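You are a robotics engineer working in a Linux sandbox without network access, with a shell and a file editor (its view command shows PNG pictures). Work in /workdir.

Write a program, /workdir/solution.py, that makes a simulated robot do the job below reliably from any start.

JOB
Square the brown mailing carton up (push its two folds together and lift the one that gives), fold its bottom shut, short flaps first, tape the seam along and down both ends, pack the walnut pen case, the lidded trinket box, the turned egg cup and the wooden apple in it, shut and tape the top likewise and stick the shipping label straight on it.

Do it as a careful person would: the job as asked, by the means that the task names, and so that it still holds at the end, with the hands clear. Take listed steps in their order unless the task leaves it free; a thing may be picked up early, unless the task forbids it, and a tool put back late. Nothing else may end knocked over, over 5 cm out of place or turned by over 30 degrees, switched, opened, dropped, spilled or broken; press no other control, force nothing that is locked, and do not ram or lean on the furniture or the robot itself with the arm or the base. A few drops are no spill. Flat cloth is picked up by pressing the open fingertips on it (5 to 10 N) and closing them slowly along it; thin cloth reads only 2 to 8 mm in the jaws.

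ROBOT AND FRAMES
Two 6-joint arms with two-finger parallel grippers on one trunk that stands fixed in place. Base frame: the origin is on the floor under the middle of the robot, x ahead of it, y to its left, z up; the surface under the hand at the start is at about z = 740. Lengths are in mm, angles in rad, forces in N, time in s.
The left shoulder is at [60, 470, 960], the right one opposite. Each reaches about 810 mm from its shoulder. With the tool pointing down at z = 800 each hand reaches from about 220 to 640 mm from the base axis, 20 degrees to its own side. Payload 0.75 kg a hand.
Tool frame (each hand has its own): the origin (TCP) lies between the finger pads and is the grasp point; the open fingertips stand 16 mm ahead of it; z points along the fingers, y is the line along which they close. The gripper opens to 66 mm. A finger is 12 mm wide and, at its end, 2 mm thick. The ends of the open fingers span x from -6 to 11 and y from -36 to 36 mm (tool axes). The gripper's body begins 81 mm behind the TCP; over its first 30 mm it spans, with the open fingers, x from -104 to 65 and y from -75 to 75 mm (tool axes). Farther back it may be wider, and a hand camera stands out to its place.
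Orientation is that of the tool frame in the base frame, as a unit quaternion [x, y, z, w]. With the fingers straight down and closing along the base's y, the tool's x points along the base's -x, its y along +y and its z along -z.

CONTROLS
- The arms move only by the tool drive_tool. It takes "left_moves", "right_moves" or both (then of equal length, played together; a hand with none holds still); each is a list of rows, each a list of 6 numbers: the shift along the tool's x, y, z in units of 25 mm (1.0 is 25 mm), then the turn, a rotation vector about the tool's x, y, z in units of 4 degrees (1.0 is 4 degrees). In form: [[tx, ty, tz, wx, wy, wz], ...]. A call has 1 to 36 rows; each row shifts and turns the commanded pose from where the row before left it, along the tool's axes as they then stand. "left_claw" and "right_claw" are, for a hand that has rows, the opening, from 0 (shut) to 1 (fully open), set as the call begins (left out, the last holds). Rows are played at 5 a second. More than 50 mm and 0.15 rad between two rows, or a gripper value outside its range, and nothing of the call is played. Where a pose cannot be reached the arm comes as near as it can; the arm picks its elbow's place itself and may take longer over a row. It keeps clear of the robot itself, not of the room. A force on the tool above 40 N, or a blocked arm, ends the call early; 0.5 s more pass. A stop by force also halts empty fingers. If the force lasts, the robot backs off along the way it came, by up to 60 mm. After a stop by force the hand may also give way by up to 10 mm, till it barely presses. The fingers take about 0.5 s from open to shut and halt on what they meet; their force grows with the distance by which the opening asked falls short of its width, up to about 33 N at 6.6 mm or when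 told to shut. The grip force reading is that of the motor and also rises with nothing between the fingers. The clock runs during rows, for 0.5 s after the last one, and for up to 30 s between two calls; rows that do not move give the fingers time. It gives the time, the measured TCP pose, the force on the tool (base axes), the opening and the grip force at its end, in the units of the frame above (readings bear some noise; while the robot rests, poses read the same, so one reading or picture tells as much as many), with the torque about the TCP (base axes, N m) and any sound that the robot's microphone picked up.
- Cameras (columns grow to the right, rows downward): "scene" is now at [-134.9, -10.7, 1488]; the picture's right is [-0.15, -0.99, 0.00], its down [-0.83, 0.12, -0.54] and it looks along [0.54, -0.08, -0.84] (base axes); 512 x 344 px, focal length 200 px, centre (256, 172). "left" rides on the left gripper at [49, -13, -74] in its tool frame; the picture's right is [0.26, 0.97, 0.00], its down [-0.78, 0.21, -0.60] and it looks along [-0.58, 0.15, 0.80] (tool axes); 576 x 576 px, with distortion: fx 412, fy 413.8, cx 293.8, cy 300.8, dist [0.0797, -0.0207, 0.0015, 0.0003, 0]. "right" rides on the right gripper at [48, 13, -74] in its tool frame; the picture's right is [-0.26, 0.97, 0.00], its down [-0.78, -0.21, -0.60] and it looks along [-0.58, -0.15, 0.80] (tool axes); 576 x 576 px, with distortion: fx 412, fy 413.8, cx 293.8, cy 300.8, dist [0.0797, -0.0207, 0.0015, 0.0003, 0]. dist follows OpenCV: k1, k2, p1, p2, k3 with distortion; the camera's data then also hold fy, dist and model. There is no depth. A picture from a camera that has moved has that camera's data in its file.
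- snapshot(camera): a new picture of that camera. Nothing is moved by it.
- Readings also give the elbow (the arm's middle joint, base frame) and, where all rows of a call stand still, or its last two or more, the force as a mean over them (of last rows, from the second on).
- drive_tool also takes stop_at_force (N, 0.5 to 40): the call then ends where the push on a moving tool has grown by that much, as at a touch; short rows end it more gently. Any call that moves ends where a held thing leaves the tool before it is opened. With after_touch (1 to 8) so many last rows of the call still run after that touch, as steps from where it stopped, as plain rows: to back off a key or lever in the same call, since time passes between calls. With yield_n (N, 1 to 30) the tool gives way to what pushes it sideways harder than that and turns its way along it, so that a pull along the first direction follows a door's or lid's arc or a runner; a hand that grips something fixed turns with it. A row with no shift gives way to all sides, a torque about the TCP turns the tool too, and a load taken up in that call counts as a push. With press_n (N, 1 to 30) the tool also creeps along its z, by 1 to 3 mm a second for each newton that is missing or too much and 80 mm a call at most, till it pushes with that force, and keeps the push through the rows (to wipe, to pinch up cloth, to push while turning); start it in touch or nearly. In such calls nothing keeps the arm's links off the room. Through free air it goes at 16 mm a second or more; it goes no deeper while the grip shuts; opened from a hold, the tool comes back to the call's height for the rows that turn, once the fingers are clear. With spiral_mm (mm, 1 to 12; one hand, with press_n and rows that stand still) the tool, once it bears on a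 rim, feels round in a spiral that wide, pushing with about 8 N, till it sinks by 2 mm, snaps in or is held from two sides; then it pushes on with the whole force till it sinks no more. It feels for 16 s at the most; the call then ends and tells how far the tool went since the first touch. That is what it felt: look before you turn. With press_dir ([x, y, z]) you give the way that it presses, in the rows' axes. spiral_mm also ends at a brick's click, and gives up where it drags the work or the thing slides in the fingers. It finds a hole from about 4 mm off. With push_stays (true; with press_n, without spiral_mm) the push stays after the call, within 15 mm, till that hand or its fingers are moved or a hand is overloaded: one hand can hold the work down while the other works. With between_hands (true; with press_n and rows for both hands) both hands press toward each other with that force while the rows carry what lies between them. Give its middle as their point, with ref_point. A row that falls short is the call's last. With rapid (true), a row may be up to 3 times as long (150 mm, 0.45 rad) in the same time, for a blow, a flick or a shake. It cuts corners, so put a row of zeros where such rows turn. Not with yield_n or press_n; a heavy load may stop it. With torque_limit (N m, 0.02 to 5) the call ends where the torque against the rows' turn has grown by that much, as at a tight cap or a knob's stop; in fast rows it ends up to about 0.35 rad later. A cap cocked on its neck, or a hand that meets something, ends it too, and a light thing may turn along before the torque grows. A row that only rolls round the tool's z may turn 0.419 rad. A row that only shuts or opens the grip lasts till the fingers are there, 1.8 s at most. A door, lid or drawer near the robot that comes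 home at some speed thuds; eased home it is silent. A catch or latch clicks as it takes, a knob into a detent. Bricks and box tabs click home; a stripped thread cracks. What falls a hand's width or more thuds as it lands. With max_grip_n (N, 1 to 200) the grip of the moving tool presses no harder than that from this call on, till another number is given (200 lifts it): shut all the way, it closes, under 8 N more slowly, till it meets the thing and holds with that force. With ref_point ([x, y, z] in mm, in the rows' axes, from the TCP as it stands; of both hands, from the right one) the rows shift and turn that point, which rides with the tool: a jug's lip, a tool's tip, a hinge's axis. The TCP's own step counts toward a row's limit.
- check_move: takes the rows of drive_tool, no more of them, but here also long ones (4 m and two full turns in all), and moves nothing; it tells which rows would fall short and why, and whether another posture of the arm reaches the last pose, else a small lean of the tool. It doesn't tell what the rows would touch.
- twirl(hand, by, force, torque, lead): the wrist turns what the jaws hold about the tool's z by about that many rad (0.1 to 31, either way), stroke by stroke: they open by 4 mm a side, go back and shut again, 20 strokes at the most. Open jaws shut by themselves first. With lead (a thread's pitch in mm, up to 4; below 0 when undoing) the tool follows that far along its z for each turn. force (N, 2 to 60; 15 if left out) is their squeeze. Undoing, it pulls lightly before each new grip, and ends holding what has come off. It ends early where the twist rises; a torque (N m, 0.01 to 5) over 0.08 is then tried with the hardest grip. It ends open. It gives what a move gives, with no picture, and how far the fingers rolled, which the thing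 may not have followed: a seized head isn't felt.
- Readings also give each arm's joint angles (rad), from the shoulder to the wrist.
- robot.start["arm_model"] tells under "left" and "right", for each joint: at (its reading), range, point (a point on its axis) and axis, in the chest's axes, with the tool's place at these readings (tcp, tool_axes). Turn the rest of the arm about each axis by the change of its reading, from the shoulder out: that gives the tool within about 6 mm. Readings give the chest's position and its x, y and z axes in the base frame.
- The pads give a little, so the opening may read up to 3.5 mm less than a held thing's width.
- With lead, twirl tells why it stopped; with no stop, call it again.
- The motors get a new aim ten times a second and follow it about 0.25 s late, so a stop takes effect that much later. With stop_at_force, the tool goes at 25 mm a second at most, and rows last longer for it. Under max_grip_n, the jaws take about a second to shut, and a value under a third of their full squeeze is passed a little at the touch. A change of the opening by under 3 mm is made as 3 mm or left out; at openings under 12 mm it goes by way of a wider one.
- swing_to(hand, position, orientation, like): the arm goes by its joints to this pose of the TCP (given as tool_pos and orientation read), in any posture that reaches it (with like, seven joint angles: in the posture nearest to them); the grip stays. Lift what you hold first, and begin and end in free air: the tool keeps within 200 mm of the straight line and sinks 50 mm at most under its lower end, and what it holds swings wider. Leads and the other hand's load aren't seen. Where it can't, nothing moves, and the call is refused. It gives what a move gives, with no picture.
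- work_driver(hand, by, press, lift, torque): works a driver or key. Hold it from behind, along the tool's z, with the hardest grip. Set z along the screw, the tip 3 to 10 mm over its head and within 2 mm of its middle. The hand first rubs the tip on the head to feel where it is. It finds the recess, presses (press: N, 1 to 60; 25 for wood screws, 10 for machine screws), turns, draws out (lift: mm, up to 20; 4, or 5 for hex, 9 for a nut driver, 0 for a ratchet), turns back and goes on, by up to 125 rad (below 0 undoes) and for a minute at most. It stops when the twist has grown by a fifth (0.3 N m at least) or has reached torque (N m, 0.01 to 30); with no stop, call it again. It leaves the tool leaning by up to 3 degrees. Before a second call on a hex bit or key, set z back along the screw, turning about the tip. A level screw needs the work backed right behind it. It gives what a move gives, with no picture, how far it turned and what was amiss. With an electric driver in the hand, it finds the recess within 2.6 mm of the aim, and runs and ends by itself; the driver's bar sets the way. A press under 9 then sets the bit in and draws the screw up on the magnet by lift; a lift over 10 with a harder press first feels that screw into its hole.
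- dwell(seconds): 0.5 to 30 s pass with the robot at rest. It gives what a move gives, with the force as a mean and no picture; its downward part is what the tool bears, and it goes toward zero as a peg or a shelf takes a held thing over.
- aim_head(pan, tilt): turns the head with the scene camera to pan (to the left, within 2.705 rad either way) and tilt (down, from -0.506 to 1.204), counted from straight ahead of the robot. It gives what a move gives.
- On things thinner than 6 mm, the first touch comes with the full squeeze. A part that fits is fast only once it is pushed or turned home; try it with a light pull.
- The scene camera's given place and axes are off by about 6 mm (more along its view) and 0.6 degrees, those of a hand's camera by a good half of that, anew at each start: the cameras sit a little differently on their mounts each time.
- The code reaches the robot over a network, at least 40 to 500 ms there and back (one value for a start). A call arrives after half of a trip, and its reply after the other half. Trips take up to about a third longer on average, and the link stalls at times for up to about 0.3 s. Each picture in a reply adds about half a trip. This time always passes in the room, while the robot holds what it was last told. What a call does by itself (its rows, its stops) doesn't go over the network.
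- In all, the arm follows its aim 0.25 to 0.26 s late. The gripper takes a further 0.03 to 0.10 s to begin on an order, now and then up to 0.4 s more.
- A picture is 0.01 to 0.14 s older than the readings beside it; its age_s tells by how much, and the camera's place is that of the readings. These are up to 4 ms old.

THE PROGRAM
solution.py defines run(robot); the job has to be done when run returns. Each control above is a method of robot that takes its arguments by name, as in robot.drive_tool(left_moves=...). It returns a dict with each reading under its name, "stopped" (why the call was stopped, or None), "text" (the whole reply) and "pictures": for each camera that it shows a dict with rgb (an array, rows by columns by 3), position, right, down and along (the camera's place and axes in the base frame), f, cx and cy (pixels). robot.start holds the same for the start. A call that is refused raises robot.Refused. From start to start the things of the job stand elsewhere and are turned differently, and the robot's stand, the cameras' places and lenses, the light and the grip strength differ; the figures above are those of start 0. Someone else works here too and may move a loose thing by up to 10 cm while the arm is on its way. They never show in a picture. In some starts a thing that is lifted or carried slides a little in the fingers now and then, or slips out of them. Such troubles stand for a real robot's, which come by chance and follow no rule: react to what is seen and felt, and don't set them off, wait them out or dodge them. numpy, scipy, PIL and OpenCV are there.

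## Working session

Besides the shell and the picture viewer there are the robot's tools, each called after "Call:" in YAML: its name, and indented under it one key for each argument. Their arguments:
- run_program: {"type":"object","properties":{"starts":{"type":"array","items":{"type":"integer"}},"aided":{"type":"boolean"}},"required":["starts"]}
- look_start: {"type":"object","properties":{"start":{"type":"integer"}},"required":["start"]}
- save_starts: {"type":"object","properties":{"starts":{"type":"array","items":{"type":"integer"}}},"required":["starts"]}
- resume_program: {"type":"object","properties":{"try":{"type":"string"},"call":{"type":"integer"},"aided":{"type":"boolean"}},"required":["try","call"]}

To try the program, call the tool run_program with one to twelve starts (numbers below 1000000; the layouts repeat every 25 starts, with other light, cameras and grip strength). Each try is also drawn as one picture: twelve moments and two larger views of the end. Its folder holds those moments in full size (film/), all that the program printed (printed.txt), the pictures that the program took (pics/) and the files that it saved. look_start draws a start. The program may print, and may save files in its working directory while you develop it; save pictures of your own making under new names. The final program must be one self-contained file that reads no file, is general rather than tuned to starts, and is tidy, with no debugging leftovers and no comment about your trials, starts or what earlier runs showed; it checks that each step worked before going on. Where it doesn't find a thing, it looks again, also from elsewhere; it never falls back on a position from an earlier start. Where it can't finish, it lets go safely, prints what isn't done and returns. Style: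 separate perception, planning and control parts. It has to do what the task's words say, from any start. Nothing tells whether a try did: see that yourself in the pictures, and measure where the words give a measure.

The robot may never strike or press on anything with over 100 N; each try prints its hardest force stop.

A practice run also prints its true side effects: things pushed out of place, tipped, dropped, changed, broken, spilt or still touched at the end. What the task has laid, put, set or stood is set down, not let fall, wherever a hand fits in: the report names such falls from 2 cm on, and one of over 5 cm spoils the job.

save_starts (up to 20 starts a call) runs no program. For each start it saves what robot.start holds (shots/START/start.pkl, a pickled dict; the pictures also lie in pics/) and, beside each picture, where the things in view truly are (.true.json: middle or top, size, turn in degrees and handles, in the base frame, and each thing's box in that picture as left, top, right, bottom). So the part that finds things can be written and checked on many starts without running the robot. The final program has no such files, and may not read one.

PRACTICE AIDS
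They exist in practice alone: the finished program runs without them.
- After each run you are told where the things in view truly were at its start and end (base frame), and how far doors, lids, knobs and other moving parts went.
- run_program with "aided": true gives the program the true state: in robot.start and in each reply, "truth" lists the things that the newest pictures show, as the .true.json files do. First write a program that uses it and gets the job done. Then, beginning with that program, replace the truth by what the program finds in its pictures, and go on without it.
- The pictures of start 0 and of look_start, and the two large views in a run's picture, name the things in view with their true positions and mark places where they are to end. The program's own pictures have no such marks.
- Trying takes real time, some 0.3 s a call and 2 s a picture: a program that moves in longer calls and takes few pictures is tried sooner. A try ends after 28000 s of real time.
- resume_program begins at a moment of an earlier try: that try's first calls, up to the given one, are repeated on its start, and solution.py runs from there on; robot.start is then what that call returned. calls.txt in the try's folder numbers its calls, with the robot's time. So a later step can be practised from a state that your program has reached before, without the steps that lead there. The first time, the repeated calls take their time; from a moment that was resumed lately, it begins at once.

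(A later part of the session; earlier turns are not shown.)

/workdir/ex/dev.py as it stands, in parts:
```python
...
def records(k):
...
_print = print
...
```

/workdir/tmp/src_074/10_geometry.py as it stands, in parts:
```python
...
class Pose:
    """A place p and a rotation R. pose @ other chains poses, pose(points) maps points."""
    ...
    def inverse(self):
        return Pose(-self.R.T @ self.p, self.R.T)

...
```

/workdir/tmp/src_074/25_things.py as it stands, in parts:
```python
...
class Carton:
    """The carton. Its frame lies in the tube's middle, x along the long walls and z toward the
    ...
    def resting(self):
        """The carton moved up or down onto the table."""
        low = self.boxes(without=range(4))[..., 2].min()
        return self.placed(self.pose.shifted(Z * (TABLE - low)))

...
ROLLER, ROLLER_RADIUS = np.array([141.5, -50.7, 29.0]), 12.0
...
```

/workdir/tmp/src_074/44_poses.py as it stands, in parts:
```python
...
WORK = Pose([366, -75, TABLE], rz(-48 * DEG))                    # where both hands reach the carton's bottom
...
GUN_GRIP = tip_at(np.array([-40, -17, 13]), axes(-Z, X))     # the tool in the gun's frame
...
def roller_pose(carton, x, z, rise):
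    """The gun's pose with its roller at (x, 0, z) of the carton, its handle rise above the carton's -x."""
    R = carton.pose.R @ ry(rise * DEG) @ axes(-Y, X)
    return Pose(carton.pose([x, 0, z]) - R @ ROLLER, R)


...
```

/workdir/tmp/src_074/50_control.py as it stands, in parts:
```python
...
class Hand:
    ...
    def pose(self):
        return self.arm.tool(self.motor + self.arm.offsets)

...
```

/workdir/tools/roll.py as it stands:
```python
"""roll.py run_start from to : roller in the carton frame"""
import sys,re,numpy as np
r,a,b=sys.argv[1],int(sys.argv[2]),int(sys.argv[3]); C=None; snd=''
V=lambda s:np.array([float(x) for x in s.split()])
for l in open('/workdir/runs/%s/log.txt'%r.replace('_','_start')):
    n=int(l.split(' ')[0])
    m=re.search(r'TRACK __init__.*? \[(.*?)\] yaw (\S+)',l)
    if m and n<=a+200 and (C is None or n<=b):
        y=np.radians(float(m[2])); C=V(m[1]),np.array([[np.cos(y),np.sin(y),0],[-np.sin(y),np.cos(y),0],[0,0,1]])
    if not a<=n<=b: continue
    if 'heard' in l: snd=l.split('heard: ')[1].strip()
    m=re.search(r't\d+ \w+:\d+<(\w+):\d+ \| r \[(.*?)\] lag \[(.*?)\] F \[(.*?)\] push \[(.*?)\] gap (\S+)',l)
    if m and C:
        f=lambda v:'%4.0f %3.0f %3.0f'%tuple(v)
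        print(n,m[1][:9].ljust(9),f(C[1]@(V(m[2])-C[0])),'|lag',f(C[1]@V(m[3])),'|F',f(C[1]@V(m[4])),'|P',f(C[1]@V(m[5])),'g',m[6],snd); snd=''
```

```bash
cd /workdir && python3 tools/roll.py 074_5 374 395 | cut -c1-200; echo; python3 tools/roll.py 074_6 880 902; echo; python3 tools/roll.py 074_8 1150 1166; echo;  python3 tools/roll.py 074_8 1258 1295
```

```text
374 over_far_   92   0  73 |lag   -2   0   0 |F    0   4  -4 |P    1   6   3 g 21.8 
375 over_far_   93  -1  63 |lag   -3   1   1 |F   -1  -1   1 |P    1   6  -4 g 21.8 rip
376 over_far_   90  -0  63 |lag   -4   0   1 |F    1   2   4 |P    0   7  -8 g 21.8 
381 along_sea   82  -0  63 |lag    1   0   2 |F    2  -1   0 |P   -0   7  -8 g 21.8 rip
382 along_sea   79  -1  62 |lag    1   1   2 |F    2  -2   2 |P   -0   7  -8 g 21.8 
383 along_sea   68  -1  62 |lag   -2   1   2 |F    2  -3   0 |P   -0   8  -8 g 21.8 rip
384 along_sea   38   1  63 |lag   -2  -1   1 |F    2  -3   2 |P   -0   8  -8 g 21.8 rip
385 along_sea    7   2  63 |lag   -3  -2   1 |F    2  -2   2 |P   -1   8  -8 g 21.8 rip
386 along_sea  -26   2  63 |lag   -2  -2   1 |F    3  -1   2 |P   -1   7  -8 g 21.8 rip
387 along_sea  -57   1  64 |lag   -3  -1   1 |F    2  -2   2 |P   -1   6  -8 g 21.8 rip
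388 along_sea  -89   2  64 |lag   -3  -2   0 |F    3  -3   3 |P   -1   6  -8 g 21.8 rip
389 over_near -102   2  63 |lag   -1  -2  -0 |F    3  -3   2 |P   -2   5  -6 g 21.8 
390 over_near -120  -4  48 |lag   11   4  15 |F    2  -2  -4 |P   -2   4  -6 g 21.8 
391 over_near -120   3  43 |lag   -4  -3   2 |F    3  -3  -3 |P    0   4   0 g 21.8 
392 over_near -122   1  41 |lag   -1  -1   2 |F   -1   1  -3 |P   -1   3   1 g 21.8 
393 over_near -118   1  42 |lag   -2  -1  -1 |F   -7   3  -6 |P    2   2   1 g 21.8 rip
394 down_near -118   0  35 |lag   -0  -0  -1 |F   -6  -0  -1 |P    5   1   1 g 21.8 rip
395 down_near -118   0  28 |lag   -0  -0  -0 |F   -5  -1  -2 |P    5   1   1 g 21.8 

880 over_far_   89   0  73 |lag   -0   0   0 |F    1   4  -6 |P    0   3   0 g 21.8 
881 over_far_   92   0  65 |lag   -2  -0  -1 |F    0   0   2 |P    0   4  -4 g 21.8 rip
882 over_far_   89   1  65 |lag   -4  -1  -1 |F    3   3   2 |P    0   3  -8 g 21.8 
888 along_sea   80  -2  64 |lag    2   2  -0 |F    1   4  -1 |P   -0   4  -8 g 21.8 rip
889 along_sea   76  -1  64 |lag    3   1   0 |F    1  -3   1 |P    0   5  -8 g 21.8 
890 along_sea   66  -1  64 |lag   -1   1   0 |F    1  -2   1 |P    1   6  -8 g 21.8 
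891 along_sea   36  -1  64 |lag   -1   1   0 |F    1  -3   0 |P    0   7  -8 g 21.8 
892 along_sea    6   1  64 |lag   -3  -1   0 |F    1  -3   3 |P    0   7  -9 g 21.8 rip
893 along_sea  -25   0  64 |lag   -4  -0   1 |F    2  -4   3 |P   -0   7  -9 g 21.8 rip
894 along_sea  -58   1  64 |lag   -3  -1   1 |F    2  -4   2 |P   -1   6  -9 g 21.8 rip
895 along_sea  -92  -0  63 |lag   -1   0   1 |F    3  -3   2 |P   -1   6  -9 g 21.8 rip
896 over_near -103   2  63 |lag    1  -2  -0 |F    4  -3   1 |P   -1   6  -6 g 21.8 
897 over_near -117   1  57 |lag    7  -1   6 |F    1  -1  -3 |P   -1   5  -6 g 21.8 
898 over_near -119  -1  55 |lag    2   1   8 |F    2  -2  -3 |P    0   4  -6 g 21.8 
899 over_near -123   3  45 |lag   -4  -3  -0 |F    4  -2  -2 |P   -0   4   0 g 21.8 
900 over_near -123   0  42 |lag   -3  -0   1 |F   -2   2  -6 |P   -0   3   0 g 21.8 
901 over_near -121   1  42 |lag   -2  -1  -1 |F   -6   3  -7 |P    2   3   0 g 21.8 
902 down_near -118   0  35 |lag   -3  -0  -0 |F   -7   3  -6 |P    5   2   0 g 21.8 rip

1150 over_far_  115  -2  78 |lag    1   2   0 |F    1   3  -7 |P    0   2   0 g 21.8 
1151 over_far_  105  -1  81 |lag    0   1  -3 |F    2   4  -6 |P    0   3   0 g 21.8 
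1152 over_far_   84  -2  78 |lag   -0   2  -0 |F    1   4  -5 |P    0   4  -1 g 21.8 
1153 over_far_   85  -2  74 |lag   -1   2  -0 |F    1   4  -5 |P    0   5  -2 g 21.8 
1154 over_far_   86  -3  64 |lag   -2   3   0 |F    1   1  -3 |P   -0   6  -4 g 21.8 
1155 over_far_   82  -2  63 |lag   -2   2   1 |F    1   1   0 |P   -0   7  -8 g 21.8 rip
1160 along_sea   69  -6  62 |lag    8   6   2 |F    1   4  -3 |P   -0   9  -8 g 21.8 
1161 along_sea   71  -2  62 |lag    3   2   2 |F    1  -2  -2 |P    1  12  -8 g 21.8 
1162 along_sea   61  -1  62 |lag   -1   0   2 |F    1  -4  -1 |P    1  12  -8 g 21.8 
1163 along_sea   30  -1  61 |lag    0   1   3 |F    0  -4  -3 |P    1  12  -8 g 21.8 
1164 along_sea    2  -1  61 |lag   -4   1   3 |F    1  -3  -2 |P    1  12  -9 g 21.8 
1165 along_sea  -27   1  61 |lag   -7  -1   3 |F    1  -3   0 |P    1  12 -10 g 21.8 snap
1166 attempt   -113  -2 235 |lag   -2   1   3 |F    1  -2  -4 |P    0   0   0 g 21.8 

1258 over_far_   88  -0  77 |lag   -0   0   0 |F    1   4  -6 |P    0   2   0 g 21.8 
1259 over_far_   87  -0  74 |lag   -0   0  -1 |F    2   5  -6 |P    0   2   0 g 21.8 
1260 over_far_   90  -2  64 |lag   -3   2  -0 |F    1   1   1 |P    0   2  -4 g 21.8 rip
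1261 over_far_   88  -0  64 |lag   -5   0   0 |F    1   1   3 |P   -0   3  -8 g 21.8 
1266 along_sea   75  -3  63 |lag    6   3   1 |F   -1   1  -1 |P   -1   4  -8 g 21.8 rip
1267 along_sea   79  -1  62 |lag   -2   1   2 |F    1  -4   1 |P    0   5  -8 g 21.8 
1268 along_sea   63  -1  62 |lag    0   1   2 |F    1  -4   0 |P   -0   6  -8 g 21.8 rip
1269 along_sea   33  -1  62 |lag    0   1   2 |F    2  -4   0 |P    0   7  -8 g 21.8 
1270 along_sea    4  -1  62 |lag   -2   1   3 |F    2  -4   1 |P    0   7  -9 g 21.8 rip
1271 along_sea  -28  -1  61 |lag   -3   1   3 |F    1  -3   2 |P   -0   7  -9 g 21.8 rip
1272 along_sea  -61  -1  61 |lag   -1   1   3 |F    2  -4   0 |P   -1   8  -9 g 21.8 rip
1273 along_sea  -92   2  61 |lag   -3  -2   4 |F    4  -3   0 |P   -1   8  -9 g 21.8 rip
1274 over_near -103   2  60 |lag   -2  -2   3 |F    2  -2  -2 |P   -1   7  -6 g 21.8 
1275 over_near -117  -2  53 |lag    5   2  10 |F    3  -3  -3 |P   -1   6  -6 g 21.8 
1276 over_near -120   5  45 |lag   -4  -5   0 |F    4  -3  -2 |P   -0   6   0 g 21.8 
1277 over_near -120   4  44 |lag   -3  -4  -1 |F   -4   2  -6 |P   -0   3   1 g 21.8 
1278 over_near -120   3  41 |lag   -0  -3  -0 |F   -6   3  -7 |P    3   1   1 g 21.8 
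1279 down_near -112   2  36 |lag   -8  -2  -2 |F   -7   4  -6 |P    5  -1   1 g 22.9 
1280 down_near -111   0  34 |lag  -10  -0  -1 |F   -6   3  -7 |P    5  -1   0 g 22.9 
1281 down_near -106   1  26 |lag  -14  -1   1 |F   -7   3  -7 |P    6  -2   0 g 23.5 
1282 down_near -103   1  26 |lag  -19  -1   1 |F   -1  -4  -3 |P    8  -2   1 g 24.1 
1283 cut       -102  -1  38 |lag  -19   1  -2 |F   -4   4  -7 |P    3  -3   1 g 24.1 
1284 cut       -102   0  35 |lag  -20  -0  -0 |F   -4   3  -6 |P    3  -2   0 g 24.1 
1285 cut       -101  -1  31 |lag  -20   1   0 |F   -4   3  -7 |P    3  -2   0 g 24.1 
1286 cut       -100   0  27 |lag  -22  -0   1 |F   -3   4  -6 |P    4  -2   0 g 24.1 
1287 cut       -100  -0  24 |lag  -22   0   1 |F   -2   4  -6 |P    3  -2   1 g 24.1 
1288 cut       -101   0  37 |lag  -21  -0  -4 |F    3  -3  -3 |P    5  -2   1 g 24.1 
1289 cut        -98   0  46 |lag  -23  -0   0 |F   -6   3  -7 |P    5  -2   0 g 24.1 
1290 cut        -96  -0  43 |lag  -25   0   0 |F   -5   3  -6 |P    5  -3   0 g 24.1 
1291 cut        -95  -0  43 |lag  -27   0  -3 |F   -4   5  -6 |P    5  -2   0 g 24.1 
1292 cut        -94   0  37 |lag  -28   0   0 |F   -4   3  -6 |P    5  -2  -1 g 24.1 snap
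1293 lay       -169  -2  13 |lag   -1   2   1 |F    3  -3  -4 |P    0   0   0 g 24.1 
1294 tape      -229   0 254 |lag   -0   0   4 |F   -1  -0  -8 |P    0   0   0 g 24.1 
```

```bash
cd /workdir && python3 tools/roll.py 074_5 832 842 | cut -c1-200; echo; python3 tools/roll.py 074_6 900 910; echo; python3 tools/roll.py 074_9 873 883; grep -h "SLID\|HELD" runs/074_start8/log.txt | cut -c1-200 | head -20; python3 - <<'E'
exec(open('/workdir/tools/rp.py').read())
for s in ('74_8','74_5','74_6','74_9','74_0','74_2'):
    R=records(s); g=[]
    for name,a,rep in R:
        if isinstance(rep,dict) and 20<rep.get('right_finger_gap',0)<24.5 and rep.get('right_finger_force',0)>10: g.append(rep['right_finger_force'])
    _print(s,np.percentile(g,[5,50,95]))
E
```

```text
832 over_near -121   0  40 |lag   -2  -0   3 |F   -4   4  -8 |P   -0   1   1 g 21.8 
833 over_near -119   1  43 |lag   -2  -1  -2 |F   -6   3  -6 |P    2   1   2 g 21.8 
834 down_near -117  -0  36 |lag   -2   0  -2 |F   -8   3  -7 |P    5   0   2 g 21.8 rip
835 down_near -116   0  28 |lag   -1  -0   0 |F   -9   3  -6 |P    5   1   1 g 21.8 
836 down_near -116  -0  22 |lag   -0  -0  -0 |F   -9   3  -7 |P    5   0   1 g 21.8 
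837 down_near -114   1  15 |lag   -2  -1  -0 |F   -8   3  -6 |P    5   0   1 g 22.1 rip
838 down_near -113   2  13 |lag   -4  -2  -1 |F   -7   3  -6 |P    5   0   1 g 22.1 
839 down_near -113  -1   4 |lag   -4   1   3 |F   -6   3  -7 |P    5  -1   1 g 22.1 snap, rip
840 cut       -112  -1   5 |lag   -4   1   2 |F   -6   4  -7 |P    3  -1   2 g 22.1 
841 cut       -112   1   6 |lag   -5  -1   1 |F   -5   3  -7 |P    4  -1   2 g 22.1 snap
842 lay       -170  -1   8 |lag   -0   1   6 |F   -1   1  -7 |P    0   0   0 g 22.1 

900 over_near -123   0  42 |lag   -3  -0   1 |F   -2   2  -6 |P   -0   3   0 g 21.8 
901 over_near -121   1  42 |lag   -2  -1  -1 |F   -6   3  -7 |P    2   3   0 g 21.8 
902 down_near -118   0  35 |lag   -3  -0  -0 |F   -7   3  -6 |P    5   2   0 g 21.8 rip
903 down_near -116   0  29 |lag   -2  -1  -1 |F   -8   2  -6 |P    5   2   0 g 22.1 
904 down_near -116   1  28 |lag   -3  -1  -3 |F   -7   1  -7 |P    5   2  -0 g 22.1 
905 down_near -116  -0  16 |lag   -4   0   2 |F   -8   2  -7 |P    5   2  -1 g 22.1 rip
906 down_near -116  -0  13 |lag   -3   0  -0 |F   -9   3  -7 |P    5   2  -0 g 22.1 
907 down_near -115  -0   6 |lag   -4  -0   1 |F   -6   2  -6 |P    5   2  -0 g 22.1 
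908 cut       -115   1   5 |lag   -4  -1   3 |F   -6   3  -7 |P    4   2  -0 g 22.1 
909 cut       -115   1   8 |lag   -4  -1  -1 |F   -6   2  -7 |P    3   1   1 g 22.1 snap
910 lay       -171  -2  10 |lag    1   2   4 |F    1   0  -8 |P    0   0   0 g 22.1 

873 over_near -126  -0  42 |lag    0   0   1 |F   -3   1  -7 |P   -0   1   1 g 21.7 
874 over_near -124   1  42 |lag    1  -1  -1 |F   -7   3  -6 |P    3   1   1 g 21.7 
875 down_near -122  -0  35 |lag   -1   0  -0 |F   -8   3  -7 |P    5   1   1 g 21.7 rip
876 down_near -121   2  27 |lag   -1  -2   1 |F   -9   2  -7 |P    5   1   1 g 21.7 
877 down_near -120   0  20 |lag   -1  -0   2 |F   -9   2  -6 |P    5  -0   1 g 22.0 rip
878 down_near -119   1  19 |lag   -4  -1  -3 |F   -8   2  -6 |P    5  -1   2 g 22.0 
879 down_near -119  -1   9 |lag   -3   1   1 |F   -6   3  -5 |P    5  -1   1 g 22.0 
880 down_near -119   0   7 |lag   -4  -0  -0 |F   -7   2  -8 |P    5  -1   1 g 22.0 
881 cut       -118  -1   6 |lag   -4   1   1 |F   -7   3  -7 |P    4  -1   1 g 22.0 
882 cut       -117  -1   7 |lag   -6   0   0 |F   -5   3  -8 |P    3  -1   2 g 22.0 snap
883 lay       -169  -2   9 |lag   -2   2   5 |F    0   0  -7 |P    0   0   0 g 22.0 
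415 HELD (array([4.6, 0. , 1.9]), array([ 0. , -2.9, -0. ])) 0.9s
476 HELD (array([-5.3,  0. ,  5.4]), array([ 0. , -3.8, -0. ])) 0.9s
552 HELD (array([0.3, 0. , 4.3]), array([-0. , -6.6, -0. ])) 0.9s
614 HELD (array([-2.2,  0. ,  4.2]), array([-0. , -4.6, -0. ])) 0.9s
692 HELD (array([0.6, 0. , 2.8]), array([ 0. , -3.2, -0. ])) 1.0s
749 HELD (array([-1.8,  0. ,  3.4]), array([ 0. , -3.4, -0. ])) 0.9s
1137 HELD (array([1.6, 0. , 3.7]), array([-0. , -3.9,  0. ])) 0.9s
1175 HELD (array([-1.7,  0. ,  1.5]), array([-0., -1.,  0.])) 1.0s
1243 HELD (array([2.4, 0. , 2.6]), array([ 0. , -3.5,  0. ])) 0.9s
1306 HELD (array([1.6, 0. , 4.4]), array([ 0. , -3.2,  0. ])) 0.8sTraceback (most recent call last):
  File "<stdin>", line 4, in <module>
TypeError: cannot unpack non-iterable int object
```

```bash
cd /workdir && cat src/60_cell.py src/62_handling.py
```

```text
# ======================================================================================
# The job: keeping track of the scene and getting about in it
# ======================================================================================


class Cell:
    """The robot, and what it knows of the table and the things on it."""

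    def __init__(self, robot):
        self.body = Body(robot)
        self.eyes = Eyes(self.body)
        self.left, self.right = self.body.left, self.body.right
        self.fixtures, self.table, self.gun_home = STAND + [UNSEEN], None, None
        self.things, self.packed = {}, {}        # poses on the table, and in the carton's frame
        self.carton = self.label = None          # label: its pose once it is on the carton

    def planner(self, without=()):
        return Planner(self.left.arm, self.right.arm, self.fixtures + blocks_of(self.things, without))

    def carton_blocks(self, carton=None):
        """The carton's blocks, and those of what is in it."""
        carton = carton or self.carton
        if carton is None:
            return []
        return carton.blocks() + [part.placed(carton.pose) for part in blocks_of(self.packed)]

    # ---- getting about

    def other(self, hand):
        return self.left if hand is self.right else self.right

    def go(self, hand, q, gap=None):
        """Takes a hand to joint angles q, clear of everything, and opens it to gap."""
        room = Room([TABLE_TOP] + self.fixtures + blocks_of(self.things) + self.carton_blocks(),
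                    self.other(hand).balls(self.other(hand).carried))
        balls = hand_balls(hand.gap if gap is None else gap, hand.carried)
        self.body.travel(hand, plan_route(hand.arm, balls, hand.q, q, room, hand.held), gap=gap)

    def begin(self, way):
        """Takes a hand to the start of its way, and returns that hand."""
        hand = self.body.hands[way.arm.name]
        self.go(hand, way.start, None if hand.held else way.gap)
        self.body.settle(hand, within=3)
        return hand

    def alone(self, way):
        """As begin, with the other hand out of the way."""
        self.park(self.other(self.body.hands[way.arm.name]))
        return self.begin(way)

    def free_hands(self):
        return [hand for hand in (self.left, self.right) if not hand.held and not hand.push.any()]

    def parked(self):
        return [hand for hand in (self.left, self.right) if np.abs(hand.q - PARKED[hand.name]).max() < 0.2]

    def park(self, *hands):
        """Takes the given hands, or both, out of the way, unless they hold or press something."""
        for hand in hands or (self.left, self.right):
            if hand in self.free_hands() and hand not in self.parked():
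                self.go(hand, PARKED[hand.name])
                if hand.gap < 45:
                    self.body.claw(FULL_GAP, hand)

    # ---- seeing

    def calibrate(self):
        """Finds the flat carton and measures the cameras and the arms against it."""
        body, eyes, arms = self.body, self.eyes, {name: hand.arm for name, hand in self.body.hands.items()}
        body.follow({hand: joint_path(hand.arm, [hand.q, PARKED[name]]) for name, hand in body.hands.items()},
                    dict.fromkeys(body.hands.values(), FULL_GAP))
        for pan, tilt in ((-0.25, 0.9), (-0.6, 0.9), (0.2, 0.9)):
            body.aim_head(pan, tilt)
            flat = find_on_table(eyes.view(), {"card": list(FLAT_BOXES)}, np.pi, facing=-SQUARE)
            if flat:
                break
        else:
            raise Failed("the flat carton isn't to be seen")
        outlines, fingertips = [], []
        for name, hand in body.hands.items():
            views, hand.arm.errors = [], np.zeros(12)
            for q in in_turn(hand.q, calibration_postures(hand.arm, flat(FLAT_MIDDLE))):
                self.go(hand, q)
                views.append(eyes.view(hand))
            self.park(hand)
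            eyes.gains[name] = colour_gains(views, flat)
            for view in views:
                view.balance(eyes.gains[name])
            outlines += filter(None, [lock_on(view, flat(FLAT_BOXES)) for view in views])
            fingertips.append(Fingertips(views))
        if min(sum(outline.view.hand == name for outline in outlines) for name in HANDS) < 4:
            raise Failed("the hands' cameras don't show the flat carton well")
        flat, misses = calibrate(arms, outlines, fingertips, flat)
        if max(misses[:len(outlines)]) > 2.5:
            raise Failed("the pictures of the flat carton don't agree")
        body.aim_head(-0.25, 0.9)
        eyes.head_error = Pose()
        head = eyes.view()
        eyes.gains["scene"] = colour_gains([head], flat)
        head.balance(eyes.gains["scene"])
        eyes.head_error = head_error(head, flat)
        self.carton, self.table = lying_carton(flat, FLAT_LEAN), find_table(head)

    def solids(self, without=()):
        """What may hide a thing or be taken for it: the carton and the other things."""
        carton = [] if self.carton is None or "carton" in without else list(self.carton.boxes())
        held = {hand.held[0]: hand.pose @ hand.held[1] for hand in (self.left, self.right) if hand.held}
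        return carton + [points for name, pose in {**self.things, **held}.items() if name not in without
                         for solids in placed_looks(THINGS[name].looks, pose).values() for points in solids]

    def sight(self, name, view, anywhere=False):
        """Notes where the view shows a thing, near its known place or anywhere. False if nowhere."""
        thing = THINGS[name]
        pose = find_on_table(view, thing.looks, thing.symmetry, None if anywhere else self.things[name],
                             self.solids([name]))
        if pose:
            self.things[name] = pose
        return bool(pose)

    def look_at(self, hands, target, distance, directions):
        """A view of target from the camera of one of the hands, or None if none gets there."""
        way = self.planner().viewing([hand.arm for hand in hands], target, distance, directions, self.carton_blocks())
        return way and self.eyes.view(self.alone(way))

    def seek(self, names):
        """Finds things with the head's camera, and failing that with those of the hands."""
        head = self.eyes.view()
        missing = [name for name in list(names) if not (name in self.things and self.sight(name, head))]
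        if missing:
            self.park()
            head = self.eyes.view()
            missing = [name for name in missing if not self.sight(name, head, True)]
        known = [self.things[name].p + step for name in missing if name in self.things
                 for step in 90 * np.array([0 * X, Y, -Y, -X, X])]
        for spot in known + [on_table(x, y).p for x in (600, 440, 300) for y in (100, -80, -260, -440, -620)]:
            if missing and cv2.pointPolygonTest(self.table, tuple(spot[:2]), True) > -60:
                directions = [Z + 0.3 * unit((spot - self.carton.pose.p) * [1, 1, 0]), Z, Z - 0.4 * X, Z - X]
                view = self.look_at(self.free_hands(), spot, 380, directions)
                missing = [name for name in missing if not (view and self.sight(name, view, True))]
        if missing:
            raise Failed(f"the {missing[0]} isn't to be seen")

    def approach(self, name, plan):
        """Takes a hand to the start of the first of the ways that plan() gives for a thing, and
        plans anew by what its camera shows there, or on the way. Returns the hand and the ways, or None."""
        sure = False
        for _ in range(5):
            ways = plan()
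            if not ways:
                return None
            first, before = ways[0], self.things[name]
            if not (sure or faces(first, before(THINGS[name].skin))):
                directions = [Z + k * unit(first.arm.shoulder - before.p) for k in (0.5, 1, 2, 4)]
                first = self.planner().viewing([first.arm], before.p, 270, directions, self.carton_blocks()) or first
            hand = self.alone(first)
            if sure:
                return hand, ways
            sure = self.sight(name, self.eyes.view(hand)) and self.things[name].apart(before)[0] < 18
            if not sure:
                self.park(hand)
                self.seek([name])
        raise Failed(f"the {name} isn't where it seems to be")

    def close_in(self, hand, name, pose, near):
        """Brings a hand's fingers round a thing. From near before it, it looks whether that is still there."""
        before = self.things[name]
        self.body.move({hand: pose.backed(near)})
        self.body.settle(hand)
        view = self.eyes.view(hand)
        if (np.any(np.array(self.things[name].apart(before)) > [7, 7 * DEG]) if self.sight(name, view)
                else is_gone(view, placed_looks(THINGS[name].looks, before))):
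            raise Failed(f"the {name} has been moved")
        self.things[name] = before
        self.body.arrive(hand, pose, 45)

    def has_slid(self, hand, by):
        """Whether what a hand holds is seen to have shifted by that much anywhere; that is noted."""
        name, before = hand.held
        views = [self.eyes.view(each) for each in (None, self.other(hand))]
        now = fit_held(views, THINGS[name].looks, hand.pose, before, self.solids([name])) or before
        slid = np.abs(now(THINGS[name].skin) - before(THINGS[name].skin)).max() > by
        if slid:
            hand.held = name, now
        return slid

    def track(self, *hands, flaps=(), slack=16.0, shapes=()):
        """Notes where the head, the parked hands and the given ones see the carton, and the angles of the given
        flaps. It is looked for within slack of where it should be, then farther off and in other shapes."""
        views = [self.eyes.view(hand) for hand in (None, *hands, *self.parked())]
        others = self.solids(["carton"])
        carton = fit_carton(views, self.carton, others, flaps, slack)
        if carton is None:
            guess = find_carton(views[0], [self.carton, *shapes], others)
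            carton = guess and fit_carton(views, guess, others, flaps, slack)
        if carton is None:
            raise Failed("the carton isn't as it should be")
        self.carton = carton
        return carton


# ======================================================================================
# The job: handling the loose things
# ======================================================================================


def grip_on(cell, hand, name, pose):
    """Shuts a hand on a thing that stands at pose, and checks by the fingers' gap that it has it."""
    cell.body.claw(0, hand)
    if not -7 < hand.gap - THINGS[name].width < 4:
        raise Failed(f"the fingers missed the {name}")
    hand.held = (name, hand.aim.inverse() @ pose)
    del cell.things[name]


def let_go(cell, hand, gap, pose):
    """Opens a hand, which leaves the thing that it held at pose."""
    name = hand.held[0]
    if hand.gap < THINGS[name].width - 12:
        raise Failed(f"the {name} has slipped out")
    cell.body.claw(gap, hand)
    hand.held = hand.load = None
    cell.things[name] = pose


def item_ways(cell, name, goals, tilts, rise=20, without=()):
    carton = cell.carton
    if carton.flaps[0, 0] < -45 * DEG:    # spread flaps give way
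        carton = carton.folded(1.2 * SPREAD)
    return cell.planner([name, *without]).moving(THINGS[name], cell.things[name], goals,
                                                 cell.carton_blocks(carton), tilts, rise)


def move_item(cell, name, goals, tilts, rise=20):
    """Sets an item at the best of goals(), which gives (cost, pose) pairs, and returns its pose
    there. None if no hand can do that."""
    body, ready = cell.body, cell.approach(name, lambda: item_ways(cell, name, goals(), tilts, rise))
    if not ready:
        return None
    hand, (take, put) = ready
    cell.close_in(hand, name, take[1], 45)
    grip_on(cell, hand, name, take.detail)
    body.move({hand: take[2]}, 80)
    put_down(cell, put)
    return put.detail


def put_down(cell, way):
    body, hand = cell.body, cell.begin(way)
    body.move({hand: way[1]}, 80)
    body.settle(hand)
    body.move({hand: way[2].shifted(0.5 * Z)}, 30)
    let_go(cell, hand, way.gap, way.detail)
    body.move({hand: way[3]}, 80)


def rake(cell, name):
    """Swings an item that is too far to be gripped nearer."""
    body = cell.body
    ready = cell.approach(name, lambda: cell.planner([name]).raking(THINGS[name], cell.things[name], cell.carton_blocks()))
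    if not ready:
        return
    hand, (way,) = ready
    body.move({hand: way[1]}, 50)
    body.settle(hand)
    body.trace({hand: way[2:-1]}, 14, (6, 8))
    cell.things[name] = way.detail[-1]
    body.move({hand: way[-1]}, 60, pushes={hand: 0 * Z})


def take_gun(cell):
    """Lifts the tape gun with the right hand, and returns the pose in which it lay."""
    body, hand = cell.body, cell.right
    _, (way,) = cell.approach("tape gun", lambda: [cell.planner(["tape gun"]).taking_gun(cell.things["tape gun"])])
    pose = cell.things["tape gun"]
    cell.close_in(hand, "tape gun", way[1], 45)
    grip_on(cell, hand, "tape gun", way.detail)
    hand.load = (5.0, hand.held[1]([25, 0, 29]))
    body.move({hand: way[2:]}, 60)
    return pose


def lay_gun(cell, pose):
    body, hand = cell.body, cell.right
    for look in (True, False):
        way = cell.planner().taking_gun(pose, hand.held[1].inverse())
        cell.go(hand, hand.arm.joints(way[-1], way.start))
        body.settle(hand)
        if not (look and cell.has_slid(hand, 8)):
            break
    body.move({hand: way[-2:1:-1]}, 60)
    hand.load = (2.0, hand.load[1])
    body.move({hand: way[1]}, 40)
    hand.load = None
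    body.press({hand: 0 * Z}, 2)
    let_go(cell, hand, way.gap, way.detail)
    body.move({hand: way[0]})


def release(cell, hand):
    """Frees a hand from whatever it was doing: it sets down what it holds, opens and draws back.
    Only the label, which can't be put back, is kept."""
    body = cell.body
    hand.point = np.zeros(3)
    if hand in cell.parked():
        return
    body.press({hand: 0 * Z}, 2)
    if hand.held and hand.gap < THINGS[hand.held[0]].width - 12:
        name, held = hand.held
        cell.things[name] = on_table(*(hand.pose @ held).p[:2], (hand.pose @ held).yaw)
        hand.held = hand.load = None
    if not hand.held:
        body.claw(max(hand.gap, 24) if hand.gap > 0.5 else 0, hand)
    if not hand.held or hand.held[0] == "peeled label":
        body.move({hand: hand.retreat(60, 25)}, 60)
    elif hand.held[0] == "tape gun":
        lay_gun(cell, cell.gun_home)
    else:
        name, held = hand.held
        spots = spots_for(cell, name, now=hand.aim @ held)
        way = cell.planner().putting(hand.arm, THINGS[name], held.inverse(), spots, cell.carton_blocks())
        if not way:
            raise Failed(f"there is no place to set the {name} down")
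        put_down(cell, way)


def gun_room(cell):
    """The room that it takes to lift the gun where it lies."""
    way = cell.planner(["tape gun", *ITEMS]).taking_gun(cell.things["tape gun"])
    return swept_room([way], [part for pose in way[1:] for part in GUN.blocks_at(pose @ GUN_GRIP.inverse())])


def spots_for(cell, name, keep_free=None, count=400, now=None):
    """Free places for a thing that stands on the table, or else is at the pose now."""
    rooms = [Room(blocks_of(cell.things, [name]) + cell.carton_blocks() + cell.fixtures), keep_free,
             name in ITEMS and gun_room(cell)]
    return free_spots(name, now or cell.things[name], cell.table, list(filter(None, rooms)), count)


def good_spots(cell, name, keep_free):
    """The free places from which an item can be packed later on."""
    planner = cell.planner(ITEMS)
    return [(cost, spot) for cost, spot in spots_for(cell, name, keep_free, 30) if planner.packs_from(name, spot, 0)]


def put_aside(cell, name, keep_free):
    """Moves a thing out of the room that is to be kept free. False if that can't be done now."""
    if name in ITEMS:
        return any(move_item(cell, name, lambda: spots(cell, name, keep_free), ALL_GRIPS) for spots in (good_spots, spots_for))
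    for _, spot in spots_for(cell, name, keep_free):
        try:
            cell.planner([name]).taking_gun(spot)
        except Failed:
            continue
        take_gun(cell)
        lay_gun(cell, spot)
        return True
    return False


def clear(cell, keep_free, names):
    """Puts the named things aside, and with them the items that hem them in."""
    names = sorted(names, key=lambda name: -np.ptp(THINGS[name].skin[:, 0]))    # the big ones first
    hemming = [name for name in ITEMS if name in cell.things and name not in names
               and any(cell.things[name].apart(cell.things[other])[0] < 120 for other in names)]
    while names:
        moved = next((name for name in names + hemming if put_aside(cell, name, keep_free)), None)
        if moved is None:
            raise Failed(f"there is no way to put the {names[0]} aside")
        (names if moved in names else hemming).remove(moved)


def fetch(cell, name, goals, tilts, rise=20):
    """As move_item, but if need be the item is first brought to a handier place, and other items
    are cleared out of its way."""
    thing, shoulder = THINGS[name], cell.right.arm.shoulder

    def handier():
        now = cell.things[name].p
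        return [(cost, spot) for cost, spot in spots_for(cell, name) if np.linalg.norm(spot.p - now) > 30
                and np.linalg.norm(spot.p - shoulder) < max(np.linalg.norm(now - shoulder) - 25, 560)]

    for _ in range(6):
        cell.park()
        cell.track()
        cell.seek([each for each in ITEMS if each in cell.things])
        pose = move_item(cell, name, goals, tilts, rise)
        if pose:
            return pose
        if move_item(cell, name, handier, ALL_GRIPS):
            continue
        ways, passed = item_ways(cell, name, handier(), ALL_GRIPS, without=ITEMS), [cell.things[name]]
        if not ways and thing.symmetry:
            ways = cell.planner(ITEMS).raking(thing, cell.things[name], cell.carton_blocks())
            passed = ways and ways[0].detail
        if not ways:
            return None
        keep_free = swept_room(ways[:1], [part for each in passed for part in thing.blocks_at(each)])
        others = [each for each in ITEMS if each in cell.things and each != name
                  and intrudes(keep_free, each, cell.things[each])]
        if others:
            clear(cell, keep_free, others)
        elif thing.symmetry:
            rake(cell, name)
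    return None


def pack(cell, name):
    """Puts an item in its place in the carton."""
    if not fetch(cell, name, lambda: slot(cell.carton, name), UPRIGHT_GRIPS, 100):
        raise Failed(f"the {name} can't be brought to the carton")
    cell.packed[name] = cell.carton.pose.inverse() @ cell.things.pop(name)
```

```bash
cd /workdir && cat tools/rp.py | head -70; python3 - <<'E'
exec(open('/workdir/tools/rp.py').read())
for s in ('74_8','74_5','74_6','74_9','74_0','74_2','73_10','73_7','72_1','72_3'):
    R=records(s); g=[]
    for n,(name,a,rep) in R.items():
        if isinstance(rep,dict) and 20<rep.get('right_finger_gap',0)<24.5 and rep.get('right_finger_force',0)>10: g.append(rep['right_finger_force'])
    _print(s,np.percentile(g,[5,50,95]))
E
```

```text
"""offline replay: exec this, then replay(run, call[, frm]) -> JOB, VIEWS{n: view}, STATE{n: (things, carton)}. old=True uses the run's own code"""
import glob,os,sys,copy
os.makedirs('/workdir/tmp/rp',exist_ok=True); os.chdir('/workdir/tmp/rp'); sys.path.append('/workdir/tools'); from mont import mont
SRC=os.environ.get('OLD')
exec(compile(open(glob.glob('/workdir/runs/%03d_*/solution.py'%int(SRC.split('_')[0]))[0]).read().split('\nDEV.update')[0] if SRC else ''.join(open(f).read() for f in sorted(glob.glob('/workdir/src/*.py'))+['/workdir/ex/dev.py']),'/workdir/solution.py','exec'))
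VIEWS,STATE={},{}
def _v(r,t,e,*a): VIEWS[TAP.n]=r; STATE[TAP.n]=(dict(JOB.cell.things),copy.deepcopy(JOB.cell.carton),dict(TAP.T)) if 'JOB' in globals() else None
wrap_(Eyes,'view',_v)
class Dead:
    class Refused(Exception): pass
    def __getattr__(s,k): raise Ended
def replay(src,call,frm=None):
    DEV.update(tries=9,src=src,call=call,frm=call if frm is None else frm); run(Dead())
def draw(view,solids=(),col=(0,255,0),im=None,hidden=True,crop=None,z=None):
    z=z or (1 if view.hand else 3)
    if im is None:
        im=(255*(view.rgb[...,::-1]/255.)**.7).astype(np.uint8).copy()
        if hidden: im[view.hidden>0,2]=np.minimum(im[view.hidden>0,2].astype(int)+40,255)
        im=cv2.resize(im,None,fx=z,fy=z,interpolation=cv2.INTER_CUBIC)
    for s in solids:
        if np.min((s-view.pose.p)@view.pose.R[:,2])>20: cv2.polylines(im,[cv2.convexHull((((view.project(thickened(s))+.5)*z-.5)*8).astype(np.int32))],True,col,1,cv2.LINE_AA,3)
    return im
def around(im,view,p,r,z=None):
    z=z or (1 if view.hand else 3); u,v=(view.project(p)*z).astype(int); im=cv2.copyMakeBorder(im,r,r,r,r,0); return im[v:v+2*r,u:u+2*r]
def out(ims,cols=3,scale=1): mont(ims,'/workdir/tmp/m.png',cols,scale)
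74_8 [22.5 23.  23.5]
74_5 [32.5 33.  33.5]
74_6 [32.5 33.  33.5]
74_9 [30.5 31.  31.5]
74_0 [32.6 33.  33.5]
74_2 [32.5 32.9 33.4]
73_10 [30.6 30.9 31.5]
73_7 [23. 23. 23.]
72_1 [20.3 20.9 21.3]
72_3 [32.5 33.  33.4]
```

```bash
cd /workdir && cat src/25_things.py | sed -n 1,172p
```

```text
# ======================================================================================
# Models of the things
# ======================================================================================

LONG, SHORT, HEIGHT, FLAP, CARD = 210.0, 140.0, 101.0, 71.0, 3.4
SQUARE = np.pi / 2


class Block:
    """A box-shaped solid: its middle's pose, its size and the radius of its upright edges."""

    def __init__(self, pose, size, rounding=0.0):
        self.pose, self.size, self.rounding = pose, np.array(size, float), rounding

    @property
    def corners(self):
        return box_corners(self.pose, self.size)

    @property
    def skin(self):
        """Points all round its sides."""
        half = self.size / 2
        angles = np.linspace(0, 2 * np.pi, 13)[:-1]
        core = np.array([[x, y] for x in np.linspace(-1, 1, 7) for y in np.linspace(-1, 1, 7)
                         if max(abs(x), abs(y)) == 1]) * (half[:2] - self.rounding)
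        ring = self.rounding * np.column_stack([np.cos(angles), np.sin(angles)])
        rim = np.unique(np.round((core[:, None] + ring).reshape(-1, 2)), axis=0)
        return self.pose([[x, y, z] for x, y in rim for z in (-half[2], 0, half[2])])

    def placed(self, pose):
        return Block(pose @ self.pose, self.size, self.rounding)


def block(low, high, rounding=0.0):
    low, high = np.array(low, float), np.array(high, float)
    return Block(Pose((low + high) / 2), high - low, rounding)


class Carton:
    """The carton. Its frame lies in the tube's middle, x along the long walls and z toward the
    end that is worked on. Walls 0 to 3 face -y, +x, +y and -x. lean is the short walls' angle
    to x; flaps holds the inward angles of the four flaps at the +z end, then at the other."""

    def __init__(self, pose, lean=SQUARE, flaps=None):
        self.pose, self.lean = pose, lean
        self.flaps = np.zeros((2, 4)) if flaps is None else np.array(flaps, float)

    def placed(self, pose):
        return Carton(pose, self.lean, self.flaps)

    def wall(self, k):
        """The middle of a wall's inner face: x along the wall, y into the carton."""
        middle = (X * LONG / 2 if k % 2 else -rz(self.lean)[:, 0] * SHORT / 2) * (1 if k < 2 else -1)
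        return self.pose @ Pose(middle, rz((self.lean if k % 2 else 0) + np.pi * (k // 2)))

    def hinge(self, k, end=0):
        """The middle of a flap's crease: x along it, y into the carton, z out of the tube."""
        return (self.wall(k) @ Pose(R=ry(np.pi * end))
                @ Pose([0, -CARD / 2, HEIGHT / 2 - 3.6 * (k % 2)]))

    def flap(self, k, end=0, angle=None):
        """As hinge, but with z along the flap."""
        return self.hinge(k, end) @ Pose(R=rx(-(self.flaps[end, k] if angle is None else angle)))

    def blocks(self, without=()):
        """The walls and flaps, without the given flaps of the end that is worked on."""
        parts = []
        for k, width in enumerate((LONG, SHORT) * 2):
            tall = HEIGHT / 2 - 3.6 * (k % 2)
            wall = block([-width / 2 - 1, -CARD, -tall], [width / 2 + 1, 0, tall])
            sheet = block([2.5 - width / 2, -CARD / 2, 0], [width / 2 - 2.5, CARD / 2, FLAP + 0.3])
            parts.append(wall.placed(self.wall(k)))
            parts += [sheet.placed(self.flap(k, end)) for end in (0, 1) if end or k not in without]
        return parts

    def boxes(self, without=()):
        return np.array([part.corners for part in self.blocks(without)])

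    def resting(self):
        """The carton moved up or down onto the table."""
        low = self.boxes(without=range(4))[..., 2].min()
        return self.placed(self.pose.shifted(Z * (TABLE - low)))

    def folded(self, degrees):
        """The carton with the flaps of the end that is worked on at these angles."""
        return Carton(self.pose, self.lean, [np.ones(4) * degrees * DEG, self.flaps[1]])

    @property
    def place(self):
        """Where a lying carton lies, as lying_carton takes it."""
        return on_table(*self.wall(0).p[:2], self.pose.yaw)

    def over(self):
        """The same carton, with the other end as the one that is worked on."""
        return Carton(self.pose @ Pose(R=rx(np.pi)), np.pi - self.lean, self.flaps[::-1, [2, 1, 0, 3]])


def lying_carton(place, lean):
    """The carton on its front wall, with the bottom as the end that is worked on. place lies
    under that wall's middle, with x from the left fold to the right one and y to the top."""
    middle = [np.cos(lean) * SHORT / 2, 0, np.sin(lean) * SHORT / 2 + CARD]
    return Carton(place @ Pose(middle, rx(np.pi / 2)), lean)


FLAT_LEAN = 2 * DEG
FLAT_BOXES = lying_carton(Pose(), FLAT_LEAN).boxes()
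FLAT_MIDDLE = np.array([SHORT / 2, 0, 5])
LID, FLOOR, END = HEIGHT / 2 + CARD / 2, 1.5 * CARD - HEIGHT / 2, LONG / 2 + CARD    # of the shut carton


def lathe(profile, x=0.0, y=0.0):
    """Points on a round solid, from (radius, height) pairs."""
    angles = np.arange(36) * np.pi / 18
    return np.array([[x + r * np.cos(a), y + r * np.sin(a), z] for r, z in profile for a in angles])


class Thing:
    """A loose thing, in a frame that lies on the table under its middle: the blocks that it
    fills, and what it looks like as {colour: convex solids}. symmetry is the least turn that
    leaves it the same (0 if round). It is gripped along its y, where it is width wide, at
    height hold and depth behind the fingertips."""

    def __init__(self, blocks, looks, symmetry=0.0, width=0.0, hold=0.0, depth=0.0):
        self.blocks, self.looks, self.symmetry = blocks, looks, symmetry
        self.width, self.hold, self.depth = width, hold, depth
        self.skin = np.concatenate([part.skin for part in blocks])

    def blocks_at(self, pose):
        return [part.placed(pose) for part in self.blocks]


def round_item(width, height, colour, profiles, hold, depth):
    return Thing([block([-width / 2, -width / 2, 0], [width / 2, width / 2, height], width / 2)],
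                 {colour: [lathe(profile) for profile in profiles]}, 0.0, width, hold, depth)


def blocks_of(things, without=()):
    """The blocks of things ({name: pose})."""
    return [part for name, pose in things.items() if name not in without for part in THINGS[name].blocks_at(pose)]


PEN_CASE = block([-72, -20, 0], [72, 20, 26])
LABEL, FEEDER_TOP = block([-50, -30, -0.2], [50, 30, 0]), 75.0
HANDLE = block([-153, -27, 15], [-24, -6, 43])
ROLLER, ROLLER_RADIUS = np.array([141.5, -50.7, 29.0]), 12.0
ROLL, ROLL_RADIUS = np.array([36, 9.5, 29.0]), 54.0
THINGS = {
    "tape gun": Thing([block([-154, -28, 13], [-20, -5, 45]), block([-19, -46, 0], [91, 64, 56], 54),
                       block([60, -63, 0], [154, -20, 56])],
                      {"red": [HANDLE.corners, lathe([(37, 53)], 36, 9.5)],
                       "tape": [lathe([(54, 5), (54, 53)], 36, 9.5)]}, 2 * np.pi, 21),
    "label": Thing([block([-27, -61, 0], [94, 61, FEEDER_TOP]), LABEL.placed(Pose(Z * FEEDER_TOP))],
                   {"white": [LABEL.corners + Z * FEEDER_TOP]}, 2 * np.pi),
    "peeled label": Thing([block([-50, -32, -24], [54, 32, 10])], {"white": [LABEL.corners]}, 2 * np.pi),
    "trinket box": round_item(52, 43, "purple", [[(25, 0), (26, 27), (23, 34), (4, 43)]], 22, 9),
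    "apple": round_item(54, 41, "orange", [[(13, 0), (23, 7), (27, 19), (24, 31), (15, 38)]], 19, 8),
    "pen case": Thing([PEN_CASE], {"walnut": [PEN_CASE.corners]}, np.pi, 40, 19, 8),
    "egg cup": round_item(44, 42, "pale", [[(19, 0), (19, 4), (8, 14)], [(8, 12), (18, 24), (22, 42)]], 39, 13)}
ITEMS = ("pen case", "trinket box", "egg cup", "apple")
LAID_OUT = ("tape gun", "label", "trinket box", "apple", "pen case", "egg cup")
GUN = THINGS["tape gun"]

TABLE_TOP = block([-400, -1500, 600], [1500, 1500, TABLE])
STAND = [block([-400, -800, 770], [198, 800, 838]),      # what the robot keeps out of: its platform and shoulders
         *[block([60 - r, y - r, 826], [60 + r, y + r, top], 85) for y in (-470, 470) for r, top in ((115, 920), (85, 1000))]]
UNSEEN = block([0, -900, TABLE], [900, 900, 850])        # what things may fill till they are found


def backdrop(things):
    """The room behind the farthest of the things, where the board with the instructions leans."""
    front = max([600.0] + [part.corners[:, 0].max() for part in blocks_of(things)]) + 35
    return block([0, -900, 0], [400, 900, 330]).placed(Pose([front, 0, TABLE], ry(20 * DEG)))
```

```bash
cd /workdir && python3 - <<'E'
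exec(open('/workdir/tools/rp.py').read())
c=Carton(Pose([0,0,0]))
c=Carton(WORK).resting()
for th in (0,12,21,33,44,55,65,75,90,138,148,160):
    g=roller_pose(c,0,64,th); inv=c.pose.inverse()
    grip=inv(g(GUN_GRIP(8*Z))); rol=inv(g(ROLLER)); com=inv(g([25,0,29]))
    r=rol-grip; m=com-grip
    # torque about +y (positive = raises rise?) 
    t=lambda r,f:np.cross(r,f)[1]/1000
    _print(th,'roller',r.round(),'grav %.2f'%t(m,-5*Z),'perN up %.3f'%t(r,Z),'perN -x %.3f'%t(r,-X), 'blade',(inv(g([130,-25,27]))-rol).round())
E
```

```text
0 roller [185.  -8. -34.] grav 0.34 perN up -0.185 perN -x 0.034 blade [-12.   2.  26.]
12 roller [174.  -8. -71.] grav 0.35 perN up -0.174 perN -x 0.071 blade [-6.  2. 28.]
21 roller [161.  -8. -98.] grav 0.35 perN up -0.161 perN -x 0.098 blade [-2.  2. 28.]
33 roller [ 137.   -8. -129.] grav 0.33 perN up -0.137 perN -x 0.129 blade [ 4.  2. 28.]
44 roller [ 110.   -8. -153.] grav 0.31 perN up -0.110 perN -x 0.153 blade [10.  2. 26.]
55 roller [  79.   -8. -171.] grav 0.27 perN up -0.079 perN -x 0.171 blade [14.  2. 24.]
65 roller [  48.   -8. -182.] grav 0.22 perN up -0.048 perN -x 0.182 blade [18.  2. 21.]
75 roller [  15.   -8. -188.] grav 0.17 perN up -0.015 perN -x 0.188 blade [22.  2. 18.]
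90 roller [ -34.   -8. -185.] grav 0.09 perN up 0.034 perN -x 0.185 blade [26.  2. 12.]
138 roller [-160.   -8.  -99.] grav -0.20 perN up 0.160 perN -x 0.099 blade [ 26.   2. -11.]
148 roller [-175.   -8.  -70.] grav -0.25 perN up 0.175 perN -x 0.070 blade [ 23.   2. -16.]
160 roller [-186.   -8.  -32.] grav -0.29 perN up 0.186 perN -x 0.032 blade [ 20.   2. -20.]
```

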